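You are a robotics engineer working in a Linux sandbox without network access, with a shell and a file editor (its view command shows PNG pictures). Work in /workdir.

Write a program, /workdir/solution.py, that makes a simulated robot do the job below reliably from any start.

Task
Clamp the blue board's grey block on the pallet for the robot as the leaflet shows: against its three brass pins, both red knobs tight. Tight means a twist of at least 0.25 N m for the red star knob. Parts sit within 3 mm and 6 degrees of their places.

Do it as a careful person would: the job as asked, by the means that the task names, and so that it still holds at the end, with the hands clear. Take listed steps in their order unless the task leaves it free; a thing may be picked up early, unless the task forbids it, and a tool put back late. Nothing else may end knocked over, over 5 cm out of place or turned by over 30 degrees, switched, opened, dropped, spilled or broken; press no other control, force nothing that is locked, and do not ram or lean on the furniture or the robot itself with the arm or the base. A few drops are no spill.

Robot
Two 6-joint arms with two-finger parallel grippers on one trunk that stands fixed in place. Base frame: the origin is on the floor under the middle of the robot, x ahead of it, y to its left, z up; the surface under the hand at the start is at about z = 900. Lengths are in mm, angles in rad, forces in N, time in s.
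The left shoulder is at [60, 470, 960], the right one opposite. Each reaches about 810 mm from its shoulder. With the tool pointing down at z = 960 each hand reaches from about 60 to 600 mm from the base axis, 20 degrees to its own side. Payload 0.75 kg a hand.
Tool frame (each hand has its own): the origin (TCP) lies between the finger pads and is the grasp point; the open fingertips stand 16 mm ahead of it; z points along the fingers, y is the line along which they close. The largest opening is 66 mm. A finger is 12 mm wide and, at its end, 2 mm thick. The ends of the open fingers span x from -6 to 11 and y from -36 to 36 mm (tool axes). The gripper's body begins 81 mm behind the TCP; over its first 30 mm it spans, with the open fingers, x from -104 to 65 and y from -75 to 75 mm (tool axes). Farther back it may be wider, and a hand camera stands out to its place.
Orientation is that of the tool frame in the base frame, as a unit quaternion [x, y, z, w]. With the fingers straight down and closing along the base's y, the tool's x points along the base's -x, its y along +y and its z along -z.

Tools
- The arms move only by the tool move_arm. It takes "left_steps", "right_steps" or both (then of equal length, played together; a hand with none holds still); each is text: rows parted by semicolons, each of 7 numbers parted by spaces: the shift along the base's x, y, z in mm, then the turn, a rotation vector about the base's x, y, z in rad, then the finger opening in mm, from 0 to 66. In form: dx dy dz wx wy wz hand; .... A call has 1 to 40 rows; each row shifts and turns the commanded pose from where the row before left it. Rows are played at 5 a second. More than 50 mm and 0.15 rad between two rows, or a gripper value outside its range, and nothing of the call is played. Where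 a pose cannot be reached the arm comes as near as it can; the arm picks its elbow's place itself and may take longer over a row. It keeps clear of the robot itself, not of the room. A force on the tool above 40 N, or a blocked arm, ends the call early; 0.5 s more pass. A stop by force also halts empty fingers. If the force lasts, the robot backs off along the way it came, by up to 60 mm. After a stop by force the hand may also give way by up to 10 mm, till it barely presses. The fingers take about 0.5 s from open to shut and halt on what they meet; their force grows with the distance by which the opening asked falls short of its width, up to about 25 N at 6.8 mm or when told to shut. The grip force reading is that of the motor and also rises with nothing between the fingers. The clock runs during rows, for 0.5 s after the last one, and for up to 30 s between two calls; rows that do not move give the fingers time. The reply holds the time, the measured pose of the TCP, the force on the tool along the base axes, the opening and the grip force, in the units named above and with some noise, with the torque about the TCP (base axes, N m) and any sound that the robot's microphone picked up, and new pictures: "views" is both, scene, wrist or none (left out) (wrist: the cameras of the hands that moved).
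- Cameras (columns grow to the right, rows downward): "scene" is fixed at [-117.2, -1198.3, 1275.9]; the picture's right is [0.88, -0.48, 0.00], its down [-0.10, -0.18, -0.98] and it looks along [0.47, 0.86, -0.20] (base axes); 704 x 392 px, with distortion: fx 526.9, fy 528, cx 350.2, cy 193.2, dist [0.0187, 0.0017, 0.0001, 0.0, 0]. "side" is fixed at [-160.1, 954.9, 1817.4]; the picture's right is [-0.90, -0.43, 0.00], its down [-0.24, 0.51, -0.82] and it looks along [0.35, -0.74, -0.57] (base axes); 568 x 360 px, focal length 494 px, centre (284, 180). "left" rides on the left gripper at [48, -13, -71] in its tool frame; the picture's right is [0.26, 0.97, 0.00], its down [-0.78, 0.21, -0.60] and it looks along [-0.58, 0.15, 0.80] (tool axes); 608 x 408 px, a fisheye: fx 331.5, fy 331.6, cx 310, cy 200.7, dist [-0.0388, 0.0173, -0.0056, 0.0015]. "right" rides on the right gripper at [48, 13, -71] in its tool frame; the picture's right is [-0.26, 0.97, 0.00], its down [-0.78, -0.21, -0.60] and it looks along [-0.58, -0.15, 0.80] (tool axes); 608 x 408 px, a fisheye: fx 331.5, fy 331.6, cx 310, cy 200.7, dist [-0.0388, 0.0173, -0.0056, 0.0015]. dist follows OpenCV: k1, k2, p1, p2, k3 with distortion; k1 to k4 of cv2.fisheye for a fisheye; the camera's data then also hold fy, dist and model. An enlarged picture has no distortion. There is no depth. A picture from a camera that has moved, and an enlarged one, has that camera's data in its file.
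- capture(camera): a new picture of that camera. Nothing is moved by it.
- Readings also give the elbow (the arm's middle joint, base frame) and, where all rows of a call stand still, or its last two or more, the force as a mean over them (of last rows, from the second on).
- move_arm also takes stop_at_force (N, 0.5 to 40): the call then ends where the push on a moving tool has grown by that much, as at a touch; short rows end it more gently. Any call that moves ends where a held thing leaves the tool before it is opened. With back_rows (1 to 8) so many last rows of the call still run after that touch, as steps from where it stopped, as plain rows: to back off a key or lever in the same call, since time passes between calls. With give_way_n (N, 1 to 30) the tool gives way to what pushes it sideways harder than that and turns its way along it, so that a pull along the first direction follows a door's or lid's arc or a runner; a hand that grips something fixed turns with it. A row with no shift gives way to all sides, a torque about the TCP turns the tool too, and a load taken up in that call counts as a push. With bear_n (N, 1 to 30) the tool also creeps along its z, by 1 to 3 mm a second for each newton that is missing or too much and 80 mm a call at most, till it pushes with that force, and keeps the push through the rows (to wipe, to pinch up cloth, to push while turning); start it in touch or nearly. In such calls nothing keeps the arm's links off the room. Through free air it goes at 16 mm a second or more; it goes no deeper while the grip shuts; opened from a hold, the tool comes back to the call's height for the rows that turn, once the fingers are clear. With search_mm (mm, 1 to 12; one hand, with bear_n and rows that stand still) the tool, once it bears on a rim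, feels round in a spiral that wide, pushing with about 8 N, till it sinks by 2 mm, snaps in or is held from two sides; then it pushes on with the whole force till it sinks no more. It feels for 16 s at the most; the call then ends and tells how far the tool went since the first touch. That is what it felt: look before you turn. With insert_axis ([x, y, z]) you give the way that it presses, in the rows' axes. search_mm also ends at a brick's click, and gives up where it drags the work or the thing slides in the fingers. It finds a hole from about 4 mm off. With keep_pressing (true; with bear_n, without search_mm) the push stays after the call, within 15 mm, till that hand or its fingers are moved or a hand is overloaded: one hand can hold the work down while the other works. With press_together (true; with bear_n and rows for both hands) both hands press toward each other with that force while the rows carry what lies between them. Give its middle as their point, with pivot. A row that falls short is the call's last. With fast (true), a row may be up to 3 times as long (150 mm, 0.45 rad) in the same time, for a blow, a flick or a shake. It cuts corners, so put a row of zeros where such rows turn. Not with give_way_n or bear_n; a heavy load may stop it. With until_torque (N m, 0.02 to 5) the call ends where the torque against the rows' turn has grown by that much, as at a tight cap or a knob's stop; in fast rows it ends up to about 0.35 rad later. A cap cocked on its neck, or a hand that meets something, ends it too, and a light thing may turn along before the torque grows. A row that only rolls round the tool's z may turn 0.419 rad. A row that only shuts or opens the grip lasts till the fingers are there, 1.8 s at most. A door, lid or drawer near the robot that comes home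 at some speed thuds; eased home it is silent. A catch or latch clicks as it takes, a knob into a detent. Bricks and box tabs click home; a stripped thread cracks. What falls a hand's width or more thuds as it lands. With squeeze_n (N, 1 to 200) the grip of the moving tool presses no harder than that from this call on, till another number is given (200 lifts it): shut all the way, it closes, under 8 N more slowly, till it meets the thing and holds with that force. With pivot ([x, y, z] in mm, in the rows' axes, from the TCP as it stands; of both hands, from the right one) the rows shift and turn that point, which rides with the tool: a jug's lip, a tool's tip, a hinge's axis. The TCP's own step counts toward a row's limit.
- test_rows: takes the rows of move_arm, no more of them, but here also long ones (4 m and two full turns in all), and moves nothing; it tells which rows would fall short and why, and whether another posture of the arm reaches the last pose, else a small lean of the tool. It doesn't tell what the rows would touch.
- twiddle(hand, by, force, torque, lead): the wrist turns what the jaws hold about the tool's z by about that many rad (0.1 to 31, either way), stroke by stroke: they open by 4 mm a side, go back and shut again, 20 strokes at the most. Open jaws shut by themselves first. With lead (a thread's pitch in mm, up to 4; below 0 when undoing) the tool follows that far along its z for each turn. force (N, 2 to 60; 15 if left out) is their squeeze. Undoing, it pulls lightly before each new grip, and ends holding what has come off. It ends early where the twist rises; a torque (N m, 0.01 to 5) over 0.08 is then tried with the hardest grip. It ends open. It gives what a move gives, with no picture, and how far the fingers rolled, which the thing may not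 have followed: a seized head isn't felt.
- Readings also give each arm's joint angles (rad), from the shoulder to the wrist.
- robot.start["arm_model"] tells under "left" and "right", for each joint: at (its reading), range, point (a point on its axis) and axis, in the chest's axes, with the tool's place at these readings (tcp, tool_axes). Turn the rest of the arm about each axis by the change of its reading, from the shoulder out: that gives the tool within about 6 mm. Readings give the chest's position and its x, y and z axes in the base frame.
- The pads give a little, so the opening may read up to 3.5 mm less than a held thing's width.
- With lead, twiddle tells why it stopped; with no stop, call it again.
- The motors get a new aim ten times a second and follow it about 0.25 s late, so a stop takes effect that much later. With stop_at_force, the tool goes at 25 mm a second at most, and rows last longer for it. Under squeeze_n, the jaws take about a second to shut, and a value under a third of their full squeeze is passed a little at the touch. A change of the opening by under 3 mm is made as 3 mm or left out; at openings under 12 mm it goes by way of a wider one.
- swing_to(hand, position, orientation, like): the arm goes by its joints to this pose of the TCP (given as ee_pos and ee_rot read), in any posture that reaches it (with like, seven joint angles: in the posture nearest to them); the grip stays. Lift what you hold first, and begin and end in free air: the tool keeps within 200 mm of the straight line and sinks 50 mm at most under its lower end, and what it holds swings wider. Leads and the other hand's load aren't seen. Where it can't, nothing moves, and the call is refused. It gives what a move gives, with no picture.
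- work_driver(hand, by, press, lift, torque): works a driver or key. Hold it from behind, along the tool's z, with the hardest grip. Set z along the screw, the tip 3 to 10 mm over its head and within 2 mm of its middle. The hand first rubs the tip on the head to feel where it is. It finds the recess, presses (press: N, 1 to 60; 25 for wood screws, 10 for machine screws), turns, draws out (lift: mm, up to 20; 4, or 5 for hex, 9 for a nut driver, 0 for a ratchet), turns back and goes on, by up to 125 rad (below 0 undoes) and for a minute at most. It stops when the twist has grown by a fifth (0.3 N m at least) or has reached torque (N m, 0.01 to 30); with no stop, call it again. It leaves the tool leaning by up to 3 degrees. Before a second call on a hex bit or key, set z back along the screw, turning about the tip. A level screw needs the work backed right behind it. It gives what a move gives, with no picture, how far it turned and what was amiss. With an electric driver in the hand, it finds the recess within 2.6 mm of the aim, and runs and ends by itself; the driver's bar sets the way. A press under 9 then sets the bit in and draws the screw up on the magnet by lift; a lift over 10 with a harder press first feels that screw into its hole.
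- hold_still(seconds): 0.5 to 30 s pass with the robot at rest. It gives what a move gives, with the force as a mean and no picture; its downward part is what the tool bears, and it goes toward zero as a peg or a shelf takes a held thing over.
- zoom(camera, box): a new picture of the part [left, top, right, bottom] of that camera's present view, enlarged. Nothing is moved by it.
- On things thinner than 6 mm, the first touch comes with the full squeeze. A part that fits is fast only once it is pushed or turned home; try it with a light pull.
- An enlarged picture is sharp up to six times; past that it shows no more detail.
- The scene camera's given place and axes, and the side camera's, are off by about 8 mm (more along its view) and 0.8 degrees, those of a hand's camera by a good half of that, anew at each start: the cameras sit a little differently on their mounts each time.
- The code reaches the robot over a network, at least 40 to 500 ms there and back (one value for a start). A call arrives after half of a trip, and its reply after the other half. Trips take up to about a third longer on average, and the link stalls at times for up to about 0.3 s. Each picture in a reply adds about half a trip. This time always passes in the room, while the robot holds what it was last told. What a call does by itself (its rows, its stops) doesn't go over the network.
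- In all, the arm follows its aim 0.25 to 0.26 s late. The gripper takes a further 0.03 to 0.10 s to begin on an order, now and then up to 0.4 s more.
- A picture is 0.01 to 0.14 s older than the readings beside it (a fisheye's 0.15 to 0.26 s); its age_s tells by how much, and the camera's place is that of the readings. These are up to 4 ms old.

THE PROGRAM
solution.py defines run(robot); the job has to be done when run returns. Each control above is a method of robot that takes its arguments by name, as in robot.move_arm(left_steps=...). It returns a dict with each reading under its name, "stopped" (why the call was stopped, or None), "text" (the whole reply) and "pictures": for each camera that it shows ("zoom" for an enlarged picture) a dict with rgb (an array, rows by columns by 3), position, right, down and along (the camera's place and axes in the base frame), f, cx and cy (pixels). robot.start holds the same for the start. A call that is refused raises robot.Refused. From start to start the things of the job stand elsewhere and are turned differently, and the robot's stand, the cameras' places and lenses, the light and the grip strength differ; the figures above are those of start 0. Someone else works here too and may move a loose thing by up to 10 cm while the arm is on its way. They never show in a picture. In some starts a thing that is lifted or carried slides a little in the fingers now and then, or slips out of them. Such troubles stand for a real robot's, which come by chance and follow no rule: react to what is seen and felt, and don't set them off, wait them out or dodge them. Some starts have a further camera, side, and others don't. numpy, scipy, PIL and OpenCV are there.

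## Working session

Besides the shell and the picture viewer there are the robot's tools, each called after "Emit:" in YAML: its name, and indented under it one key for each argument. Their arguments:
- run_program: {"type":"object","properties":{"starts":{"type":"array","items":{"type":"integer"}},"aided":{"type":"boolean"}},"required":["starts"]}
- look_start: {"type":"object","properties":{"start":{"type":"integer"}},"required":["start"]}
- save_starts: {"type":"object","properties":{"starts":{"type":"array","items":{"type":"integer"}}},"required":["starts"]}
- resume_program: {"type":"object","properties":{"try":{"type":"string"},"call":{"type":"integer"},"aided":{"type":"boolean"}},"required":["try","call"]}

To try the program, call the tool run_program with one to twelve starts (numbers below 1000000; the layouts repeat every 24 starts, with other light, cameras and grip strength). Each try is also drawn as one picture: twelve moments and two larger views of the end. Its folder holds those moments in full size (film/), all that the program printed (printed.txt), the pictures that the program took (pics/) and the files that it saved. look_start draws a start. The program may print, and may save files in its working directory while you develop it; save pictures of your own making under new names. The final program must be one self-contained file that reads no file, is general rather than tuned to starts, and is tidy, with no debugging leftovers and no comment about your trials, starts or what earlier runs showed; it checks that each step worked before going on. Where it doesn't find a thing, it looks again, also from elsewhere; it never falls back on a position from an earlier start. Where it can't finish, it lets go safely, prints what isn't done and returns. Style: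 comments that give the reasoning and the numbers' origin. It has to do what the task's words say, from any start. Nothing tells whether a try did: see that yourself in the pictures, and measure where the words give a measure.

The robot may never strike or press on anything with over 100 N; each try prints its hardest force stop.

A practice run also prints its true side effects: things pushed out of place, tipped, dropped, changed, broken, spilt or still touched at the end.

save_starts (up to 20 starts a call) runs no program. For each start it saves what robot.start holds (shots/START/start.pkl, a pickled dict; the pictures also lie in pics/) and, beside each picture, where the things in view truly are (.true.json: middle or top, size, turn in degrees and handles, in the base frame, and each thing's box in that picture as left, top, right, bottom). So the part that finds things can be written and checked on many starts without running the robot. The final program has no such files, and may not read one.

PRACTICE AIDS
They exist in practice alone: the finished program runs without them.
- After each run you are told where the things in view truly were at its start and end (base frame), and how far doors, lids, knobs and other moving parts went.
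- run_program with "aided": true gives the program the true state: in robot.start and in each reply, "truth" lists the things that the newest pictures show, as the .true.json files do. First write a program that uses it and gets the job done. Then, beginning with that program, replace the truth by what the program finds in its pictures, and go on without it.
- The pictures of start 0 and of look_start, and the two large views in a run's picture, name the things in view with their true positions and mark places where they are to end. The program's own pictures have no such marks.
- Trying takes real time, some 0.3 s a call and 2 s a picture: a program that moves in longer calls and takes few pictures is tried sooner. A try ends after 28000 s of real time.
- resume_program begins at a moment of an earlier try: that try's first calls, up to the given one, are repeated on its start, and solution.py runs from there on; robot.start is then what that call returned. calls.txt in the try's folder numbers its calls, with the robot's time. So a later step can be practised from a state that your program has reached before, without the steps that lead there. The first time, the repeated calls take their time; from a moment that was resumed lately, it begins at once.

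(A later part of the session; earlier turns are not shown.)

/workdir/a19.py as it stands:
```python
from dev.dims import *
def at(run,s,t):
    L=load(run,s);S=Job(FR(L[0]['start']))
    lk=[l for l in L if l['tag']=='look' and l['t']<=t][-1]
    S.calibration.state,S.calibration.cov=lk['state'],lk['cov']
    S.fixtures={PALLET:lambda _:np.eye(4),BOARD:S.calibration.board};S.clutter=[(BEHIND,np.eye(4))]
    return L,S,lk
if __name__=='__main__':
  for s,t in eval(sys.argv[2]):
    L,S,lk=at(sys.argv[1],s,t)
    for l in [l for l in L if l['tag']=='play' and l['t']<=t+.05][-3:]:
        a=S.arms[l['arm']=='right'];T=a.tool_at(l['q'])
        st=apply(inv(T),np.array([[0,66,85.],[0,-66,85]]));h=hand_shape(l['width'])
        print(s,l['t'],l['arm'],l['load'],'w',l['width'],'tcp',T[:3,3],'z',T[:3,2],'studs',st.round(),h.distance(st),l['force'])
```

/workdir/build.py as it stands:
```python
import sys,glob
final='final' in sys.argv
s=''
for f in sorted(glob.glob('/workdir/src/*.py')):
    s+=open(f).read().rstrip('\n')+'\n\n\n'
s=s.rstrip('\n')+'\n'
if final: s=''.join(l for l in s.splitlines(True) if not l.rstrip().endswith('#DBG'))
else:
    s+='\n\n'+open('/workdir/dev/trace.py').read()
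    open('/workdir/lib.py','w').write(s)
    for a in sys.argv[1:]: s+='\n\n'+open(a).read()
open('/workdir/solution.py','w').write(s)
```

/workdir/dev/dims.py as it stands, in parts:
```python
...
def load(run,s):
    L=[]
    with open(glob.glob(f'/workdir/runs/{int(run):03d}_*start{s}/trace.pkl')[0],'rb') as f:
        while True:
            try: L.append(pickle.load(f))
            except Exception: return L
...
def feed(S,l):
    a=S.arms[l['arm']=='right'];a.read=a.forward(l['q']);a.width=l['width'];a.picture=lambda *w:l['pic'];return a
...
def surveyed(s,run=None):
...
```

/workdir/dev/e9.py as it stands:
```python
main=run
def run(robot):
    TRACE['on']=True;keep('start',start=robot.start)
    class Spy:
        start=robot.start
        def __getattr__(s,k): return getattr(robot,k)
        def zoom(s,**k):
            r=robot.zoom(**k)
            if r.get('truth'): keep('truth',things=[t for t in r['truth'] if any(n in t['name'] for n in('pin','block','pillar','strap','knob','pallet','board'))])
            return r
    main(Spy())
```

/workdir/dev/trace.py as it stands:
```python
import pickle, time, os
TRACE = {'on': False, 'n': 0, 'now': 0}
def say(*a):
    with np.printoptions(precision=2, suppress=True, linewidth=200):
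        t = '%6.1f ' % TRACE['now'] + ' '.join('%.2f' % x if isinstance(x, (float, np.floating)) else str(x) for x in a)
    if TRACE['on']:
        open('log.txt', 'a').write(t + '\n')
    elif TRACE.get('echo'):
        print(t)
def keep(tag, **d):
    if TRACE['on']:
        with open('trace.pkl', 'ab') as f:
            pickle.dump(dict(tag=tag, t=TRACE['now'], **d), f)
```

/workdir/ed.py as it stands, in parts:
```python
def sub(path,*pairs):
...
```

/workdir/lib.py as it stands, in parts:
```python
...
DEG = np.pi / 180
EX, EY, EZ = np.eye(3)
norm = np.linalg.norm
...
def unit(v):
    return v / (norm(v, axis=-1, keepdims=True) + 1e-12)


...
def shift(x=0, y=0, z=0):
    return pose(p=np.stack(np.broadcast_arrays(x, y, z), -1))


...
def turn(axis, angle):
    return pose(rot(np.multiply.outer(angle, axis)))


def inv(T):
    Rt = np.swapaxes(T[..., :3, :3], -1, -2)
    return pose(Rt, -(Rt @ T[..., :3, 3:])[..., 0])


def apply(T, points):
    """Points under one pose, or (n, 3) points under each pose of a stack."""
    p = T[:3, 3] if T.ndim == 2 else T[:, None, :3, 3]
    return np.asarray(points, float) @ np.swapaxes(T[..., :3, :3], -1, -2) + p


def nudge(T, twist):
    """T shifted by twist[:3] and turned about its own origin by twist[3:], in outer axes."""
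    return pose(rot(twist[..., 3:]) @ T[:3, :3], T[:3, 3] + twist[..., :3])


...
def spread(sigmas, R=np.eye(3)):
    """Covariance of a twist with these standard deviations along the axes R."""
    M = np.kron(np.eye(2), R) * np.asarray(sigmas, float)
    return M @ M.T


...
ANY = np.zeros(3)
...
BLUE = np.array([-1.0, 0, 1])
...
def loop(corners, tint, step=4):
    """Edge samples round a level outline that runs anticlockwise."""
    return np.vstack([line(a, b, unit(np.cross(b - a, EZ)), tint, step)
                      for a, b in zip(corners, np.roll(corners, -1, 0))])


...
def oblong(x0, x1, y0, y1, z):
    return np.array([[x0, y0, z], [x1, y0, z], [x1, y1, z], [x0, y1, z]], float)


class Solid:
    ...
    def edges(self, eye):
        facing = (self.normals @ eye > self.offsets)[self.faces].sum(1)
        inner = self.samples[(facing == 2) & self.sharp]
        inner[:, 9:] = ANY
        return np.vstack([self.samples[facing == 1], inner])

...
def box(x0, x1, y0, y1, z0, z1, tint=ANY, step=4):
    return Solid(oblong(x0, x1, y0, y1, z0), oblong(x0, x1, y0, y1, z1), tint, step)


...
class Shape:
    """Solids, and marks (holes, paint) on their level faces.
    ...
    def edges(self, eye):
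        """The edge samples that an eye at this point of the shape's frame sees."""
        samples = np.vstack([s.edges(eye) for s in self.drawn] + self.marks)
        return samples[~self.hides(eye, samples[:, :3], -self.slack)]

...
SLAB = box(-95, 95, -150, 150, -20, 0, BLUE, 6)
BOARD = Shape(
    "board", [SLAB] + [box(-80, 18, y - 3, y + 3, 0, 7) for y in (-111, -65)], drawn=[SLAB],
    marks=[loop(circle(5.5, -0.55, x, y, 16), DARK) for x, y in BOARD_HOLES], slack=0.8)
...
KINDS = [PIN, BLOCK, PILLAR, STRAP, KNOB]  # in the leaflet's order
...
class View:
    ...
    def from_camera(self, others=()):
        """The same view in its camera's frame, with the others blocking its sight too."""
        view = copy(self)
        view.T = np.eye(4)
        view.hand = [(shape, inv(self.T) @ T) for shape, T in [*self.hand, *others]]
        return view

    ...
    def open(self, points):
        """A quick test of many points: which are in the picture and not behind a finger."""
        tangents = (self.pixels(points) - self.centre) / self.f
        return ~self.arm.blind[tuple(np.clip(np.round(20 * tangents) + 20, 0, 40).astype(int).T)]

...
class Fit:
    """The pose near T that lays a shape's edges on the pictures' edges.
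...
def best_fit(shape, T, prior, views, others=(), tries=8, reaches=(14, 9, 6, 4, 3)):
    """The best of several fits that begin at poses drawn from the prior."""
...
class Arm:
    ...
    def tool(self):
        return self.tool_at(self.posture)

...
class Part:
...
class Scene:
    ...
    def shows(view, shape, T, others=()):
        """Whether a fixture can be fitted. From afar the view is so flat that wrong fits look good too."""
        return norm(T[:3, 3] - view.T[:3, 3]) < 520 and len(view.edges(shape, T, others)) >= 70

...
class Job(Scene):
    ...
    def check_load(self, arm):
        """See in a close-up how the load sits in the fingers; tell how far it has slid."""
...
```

```bash
cd /workdir; export OMP_NUM_THREADS=1 OPENBLAS_NUM_THREADS=1; grep "plan\|MOVE" runs/015_start9/log.txt | head -12 | sed 's/  */ /g'; cat a29.py; cat dev/stub.py | head -40; python3 a29.py
```

```text
 77.2 plan pin [-178.12 -321.03 1.98] -> [ 25.4 -22. 12. ] 2 cost 6.73 4
 77.2 plan pin [-118.19 -264.53 8.04] -> [ 25.4 -22. 12. ] 2 cost 6.72 4
 77.2 plan pin [-174.14 -74.82 1.2 ] -> [ 0. 44.4 12. ] 0 cost 6.47 4
 77.2 MOVE pin left 52.84 28.00
 151.7 plan pin [-178.12 -321.03 1.98] -> [ 25.4 -22. 12. ] 2 cost 6.73 3
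 151.7 plan pin [-118.19 -264.53 8.04] -> [ 25.4 -22. 12. ] 2 cost 6.72 3
 151.7 MOVE pin right 52.18 28.00
 202.7 plan pin [-178.12 -321.03 1.98] -> [-178.12 -321.03 1.98] None cost inf 9
 206.8 plan pin [-178.12 -321.03 1.98] -> [-178.12 -321.03 1.98] None cost inf 9
 210.6 plan pin [-178.12 -321.03 1.98] -> [-178.12 -321.03 1.98] None cost inf 9
 214.3 plan pin [-178.12 -321.03 1.98] -> [-178.12 -321.03 1.98] None cost inf 9
 313.1 plan pin [-178.29 -320.47 2.65] -> [-178.29 -320.47 2.65] None cost inf 9
from dev.dims import *
S,V,tr=surveyed(9,13);S.missing=lambda k:0;st0=S.calibration.state.copy()
print([a.foot for a in S.arms])
for dx,dy in (0,0),(0,50),(0,150),(0,300),(-50,0),(20,-20):
    S.calibration.state=st0;S.calibration.state=S.calibration.centred_on(shift(dx,dy),S.arms);S.calibration.state[:3]=st0[:3];S.parts=[];o=[]
    def c(kind,i):
        s=Station(S.arms,kind,Place(kind.goals[i],kind.entry,i),S.terrain());ai,gi=np.unravel_index((s.costs+kind.grip_costs).argmin(),s.costs.shape);a=S.arms[ai];T=kind.goals[i]@kind.twins[s.twins[ai,gi]]@kind.grips[gi];q=a.solve(T);return '/'.join('%.1f'%x for x in (s.costs+kind.grip_costs).min(1))+(f' {T[:3,3].round()} l{np.arccos(-T[2,2])/DEG:.0f} cam{T[2,0]:.1f} b{q[2]:.2f} M{a.moment(q,4.2):.1f}' if kind is BLOCK else '')
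    for kind in KINDS:
        base=list(S.parts);o.append(kind.name)
        for i in range(len(kind.goals)):
            S.parts=base;x=c(kind,i);S.parts=base+[Part(kind,T) for j,T in enumerate(kind.goals) if j!=i];y=c(kind,i)
            o.append(x if x==y else x+'>'+y)
        S.parts=base+[Part(kind,T) for T in kind.goals]
    for i in 0,1:
        k=S.parts[-2+i];k.goal=i;a,g,h,l=widest_swing(S,k);o.append(f"[{a.name[0]}{np.arccos(-g[2,2])/DEG:.0f} {(h-l)/DEG:.0f}]")
    print((560+dx,20+dy),*o)
def truth_parts(things,P):
    out=[];cl=[]
    for t in {(t['name'],tuple(t['centre'])):t for t in things}.values():
        c=np.array(t['centre'])-P
        if 'wrench' in t['name']: cl.append((HANDLE,shift(c[0]-63,c[1]-5,-12)@turn(EZ,(t['yaw']+90)*DEG)@turn(EX,np.pi/2)))
        for k,off in((PIN,shift(z=7)),(PILLAR,np.eye(4)),(BLOCK,np.eye(4)),(STRAP,turn(EZ,np.pi)@shift(2)),(KNOB,shift(z=7)@turn(EZ,-15*DEG))):
            if t['name'].endswith(k.name) and norm(c[:2]-[-70,-330])<260:
                out.append(Part(k,shift(*c)@turn(EZ,t['yaw']*DEG)@turn(EX,t['tilt']*DEG)@turn(EZ,np.pi/2*k.round)@off))
    return out,cl
[array([-501.33,  453.83,   36.23]), array([-498.65, -490.89,   38.38])]
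(560, 20) pin 2.0/4.8 2.4/inf>3.1/inf 3.1/2.4 block 63.9/102.8 [ 0. 23. 59.] l75 cam-1.0 b0.78 M13.0 pillar 0.4/inf inf/0.7 strap 2.3/inf inf/2.6 knob 1.4/inf inf/1.3 [l52 95] [r52 80]
(560, 70) pin 1.4/inf 2.4/inf>3.0/inf 2.4/5.5 block 28.3/inf [ 0. 24. 56.] l67 cam0.9 b0.89 M12.4 pillar 0.3/inf 6.8/1.0 strap 1.7/inf inf/5.3 knob 0.7/inf inf/2.0 [l52 120] [r60 65]
(560, 170) pin 0.7/inf 1.3/inf 0.8/inf block 3.0/inf [ 0. 19. 56.] l52 cam0.8 b0.97 M11.6 pillar 0.1/inf 2.4/5.5 strap 1.1/inf 5.5/inf knob 0.3/inf 1.0/inf [l45 150] [l38 70]
(560, 320) pin 0.2/inf>0.4/inf 0.0/inf 0.1/inf block 0.0/inf [ 0.  4. 51.] l8 cam0.1 b0.79 M11.1 pillar 0.0/inf 0.5/inf strap 0.6/inf 1.0/inf knob 0.1/inf 0.3/inf [l8 180] [l30 140]
(510, 20) pin 1.1/4.2 2.4/2.9>3.0/inf 2.4/2.4 block 12.2/31.3 [ 0. 24. 56.] l67 cam0.9 b1.06 M12.0 pillar 0.2/inf 13.3/0.3 strap 1.2/inf inf/1.5 knob 0.7/5.0>0.7/inf inf/0.8 [l52 125] [r52 110]
(580, 0) pin 3.6/4.7 2.7/inf>inf/inf inf/2.4 block inf/118.5 [  0. -22.  59.] l75 cam-1.0 b0.56 M13.6 pillar 0.7/inf inf/0.7 strap 3.3/inf inf/3.0 knob 2.1/inf inf/1.3 [l60 85] [r52 75]
```

```bash
cd /workdir; export OMP_NUM_THREADS=1 OPENBLAS_NUM_THREADS=1; cp -r src src_v15; cat ed.py; cat > a34.py <<'E'
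# replay load fits, compare with truth
from a19 import *
K={k.name:k for k in KINDS};R=[]
for run,s in [(15,x) for x in (0,3,5,11)]+[(13,x) for x in (0,2,4,6,11)]:
    L,S,lk=at(run,s,150);P=shift(*PP[s%24],924);V={};out=[]
    for l in L:
        if l['tag']=='view': V[l['n']]=l
        if l['tag']=='look': S.calibration.state=l['state']
        if l['tag']=='truth':
            th=l['things']
            for t in th:
                if t['name']=='steel pallet': P=shift(*t['centre'][:2],924)@turn(EZ,(t['yaw']+90)*DEG)
        if l['tag']=='fit' and l.get('load') and l['kind'] in sys.argv[1:]:
            k=K[l['kind']];a=feed(S,V[l['n']]);a.load=Part(k,None);a.load.held=inv(l['tool'])@l['T0'];S.holds=lambda *a:0
            S.check_load(a);e=[]
            for T in l['T'],a.tool@a.load.held:
                c=apply(P@T,(k.corners.min(0)+k.corners.max(0))/2)
                t=min([t for t in th if l['kind'] in t['name']],key=lambda t:norm(c-t['centre']),default=None)
                if t: e+=[norm((c-t['centre'])[:2]),abs(np.arccos(min(1,abs(T[2,2])))/DEG-min(t['tilt'],180-t['tilt']))]
            if e:
                R.append(e)
                if max(e[::2])>1.5 or max(e[1::2])>2: out.append(f"{l['t']:.0f}{l['kind'][:3]}({' '.join('%.1f'%x for x in e)})")
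    print(run,s,*out)
print(len(R),np.mean(R,0),np.median(R,0))
E
python3 - <<'E'
from ed import sub
sub(20,'''        samples = np.vstack([s.edges(eye) for s in self.drawn] + self.marks)
''','''        samples = np.vstack([s.edges(eye) for s in self.drawn] + self.marks)
        # An edge that points at the eye shrinks to a few pixels, so it keeps as few samples.
        across = norm(np.cross(unit(samples[:, :3] - eye), samples[:, 3:6]), axis=1)
        samples = samples[np.arange(len(samples)) * 0.618 % 1 < 1.5 * across]
''')
E
python3 build.py dev/e9.py; python3 a34.py pillar & python3 a34.py pin > o1.txt; wait; cat o1.txt
```

```text
def sub(path,*pairs):
    path='/workdir/src/'+[f for f in __import__('os').listdir('/workdir/src') if f.startswith(str(path))][0]
    s=open(path).read()
    for a,b in zip(pairs[::2],pairs[1::2]):
        if isinstance(a,tuple):
            i=s.index(a[0]);j=s.index(a[1],i) if a[1] else len(s);assert s.count(a[0])==1,a
            s=s[:i]+b+s[j:]
        else:
            assert s.count(a)==1,(s.count(a),a)
            s=s.replace(a,b)
    open(path,'w').write(s)
15 0
15 3 420pil(1.6 0.6 1.6 0.7)
15 5
15 11 679pil(2.4 1.7 0.5 0.1) 683pil(2.5 3.9 1.2 1.3) 741pil(2.0 0.8 1.5 0.6) 780pil(4.2 5.4 1.9 3.1) 823pil(5.5 8.1 1.9 1.9)
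13 0
13 2
13 4
13 6
13 11
20 [1.35 1.35 0.86 0.74] [0.8  0.58 0.71 0.56]
15 0
15 3
15 5 409pin(1.3 3.4 1.6 0.7) 465pin(1.7 0.8 1.8 0.7)
15 11 373pin(1.3 2.6 1.6 1.7) 436pin(5.0 7.0 0.1 0.4) 443pin(4.6 5.9 4.4 5.4)
13 0 404pin(2.1 4.1 0.5 0.7)
13 2
13 4
13 6
13 11
46 [0.91 1.   0.76 0.71] [0.66 0.5  0.63 0.46]
```

```bash
cd /workdir; export OMP_NUM_THREADS=1 OPENBLAS_NUM_THREADS=1; cat > a35.py <<'E'
from dev.dims import *
import lib
rng=np.random.default_rng(1);C=[]
for s in 0,1,3,5,9,11:
    S,V,tr=surveyed(s,15)
    for v in V:
        for shape,place in S.fixtures.items():
            if shape.name==sys.argv[1] and S.shows(v,shape,place(None)) and len(v.edges(shape,place(None)))>150:
                own=v.from_camera();f=Fit(shape,inv(v.T)@place(None),spread([2]*3+[.01]*3),[own],(),(9,5,3))
                prior=spread([20]*3+[.04]*3)
                C.append((s,v.number,own,f,nudge(f.T,rng.normal(size=6)*([12]*3+[.03]*3)),prior,shape))
def v0(shape,T,prior,own): return best_fit(shape,T,prior,[own],(),16,(70,50,30,16,9,5,3))
TOP=Shape('top',[SLAB],drawn=[],marks=[loop(oblong(-95,95,-150,150,0),BLUE,6)]+BOARD.marks,slack=.8)
def v1(shape,T,prior,own):
    f=best_fit(TOP,T,prior,[own],(),8,(70,50,30,16,9,5,3))
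    return max([Fit(shape,T,prior,[own],(),(5,3),f.T),best_fit(shape,T,prior,[own],(),8,(70,50,30,16,9,5,3))],key=lambda f:f.merit)
def v2(shape,T,prior,own): return best_fit(TOP,T,prior,[own],(),16,(70,50,30,16,9,5,3))
B3=Shape('b3',BOARD.solids,drawn=[box(-95,95,-150,150,-20,0,ANY,12)],marks=TOP.marks,slack=.8)
def v3(shape,T,prior,own): return v0(B3,T,prior,own)
for name in sys.argv[2:]:
    bad=[];sup=[]
    for s,n,own,f,T,prior,shape in C:
        g=globals()[name](shape,T,prior,own);e=norm(g.T[:3,3]-f.T[:3,3])
        if e>3: bad.append(f"{s}:{n}({e:.0f} {g.support:.2f}/{f.support:.2f} n{g.seen})")
        else: sup.append(g.support)
    print(name,len(C),len(bad),np.percentile(sup,[0,10,50]),*bad,flush=True)
E
python3 a35.py board v0 v1 > o1.txt & python3 a35.py board v2 v3; python3 a35.py pallet v0; wait; cat o1.txt
```

```text
v2 34 9 [0.52 0.62 0.72] 1:7(4 0.78/0.82 n201) 1:10(3 0.59/0.66 n240) 3:6(9 0.77/0.88 n183) 5:28(5 0.77/0.80 n226) 5:30(4 0.77/0.74 n224) 9:7(10 0.50/0.69 n204) 9:11(4 0.65/0.70 n235) 11:14(4 0.66/0.77 n196) 11:15(6 0.59/0.78 n165)
v3 34 4 [0.59 0.65 0.75] 5:28(3 0.82/0.80 n351) 9:6(3 0.45/0.74 n301) 9:7(10 0.52/0.69 n273) 11:15(6 0.62/0.78 n223)
v0 33 0 [0.71 0.78 0.84]
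v0 34 14 [0.64 0.68 0.75] 0:8(16 0.44/0.74 n221) 0:13(16 0.40/0.58 n290) 0:15(16 0.43/0.73 n264) 1:10(18 0.28/0.66 n330) 3:7(13 0.36/0.67 n286) 3:10(20 0.40/0.74 n238) 5:28(14 0.56/0.80 n311) 5:30(9 0.51/0.74 n299) 5:33(19 0.34/0.58 n308) 5:36(13 0.33/0.61 n290) 9:10(15 0.32/0.68 n226) 9:11(31 0.33/0.70 n318) 11:13(8 0.38/0.65 n288) 11:16(5 0.63/0.90 n239)
v1 34 1 [0.58 0.64 0.73] 0:8(16 0.44/0.74 n221)
```

```bash
cd /workdir; export OMP_NUM_THREADS=1 OPENBLAS_NUM_THREADS=1; python3 - <<'E'
s=open('a35.py').read()
s=s.replace("for name in sys.argv[2:]:","""B4=Shape('b3',BOARD.solids,drawn=[box(-95,95,-150,150,-20,0,BLUE,9)],marks=[loop(oblong(-95,95,-150,150,0),BLUE,9)]+BOARD.marks,slack=.8)
def v4(shape,T,prior,own): return v0(B4,T,prior,own)
def two(shape,T,prior,own):
    f=best_fit(shape,T,prior,[own],(),8,(70,50,30,16,9,5,3))
    tw=np.random.default_rng(0).normal(size=(10,6))*([8]*3+[.015]*3)
    return max([f]+[Fit(shape,T,prior,[own],(),(16,9,5,3),b) for b in nudge(f.T,tw)],key=lambda f:f.merit)
def v5(shape,T,prior,own): return two(B3,T,prior,own)
def v6(shape,T,prior,own): return two(B4,T,prior,own)
def v7(shape,T,prior,own):
    return max([Fit(B3,T,prior,[own],(),(5,3),best_fit(x,T,prior,[own],(),8,(70,50,30,16,9,5,3)).T) for x in (B3,BOARD)],key=lambda f:f.merit)
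for name in sys.argv[2:]:""")
open('a35.py','w').write(s)
E
python3 a35.py board v4 v5 > o1.txt & python3 a35.py board v6 v7; wait; cat o1.txt
```

```text
v6 34 2 [0.59 0.63 0.73] 1:5(36 0.56/0.93 n214) 9:6(3 0.72/0.74 n295)
v7 34 2 [0.59 0.65 0.75] 5:28(3 0.82/0.80 n351) 5:33(17 0.41/0.58 n347)
v4 34 3 [0.59 0.63 0.72] 1:5(34 0.54/0.93 n214) 5:28(3 0.71/0.80 n339) 9:6(3 0.72/0.74 n295)
v5 34 2 [0.59 0.65 0.75] 5:28(3 0.82/0.80 n351) 9:6(3 0.72/0.74 n305)
```

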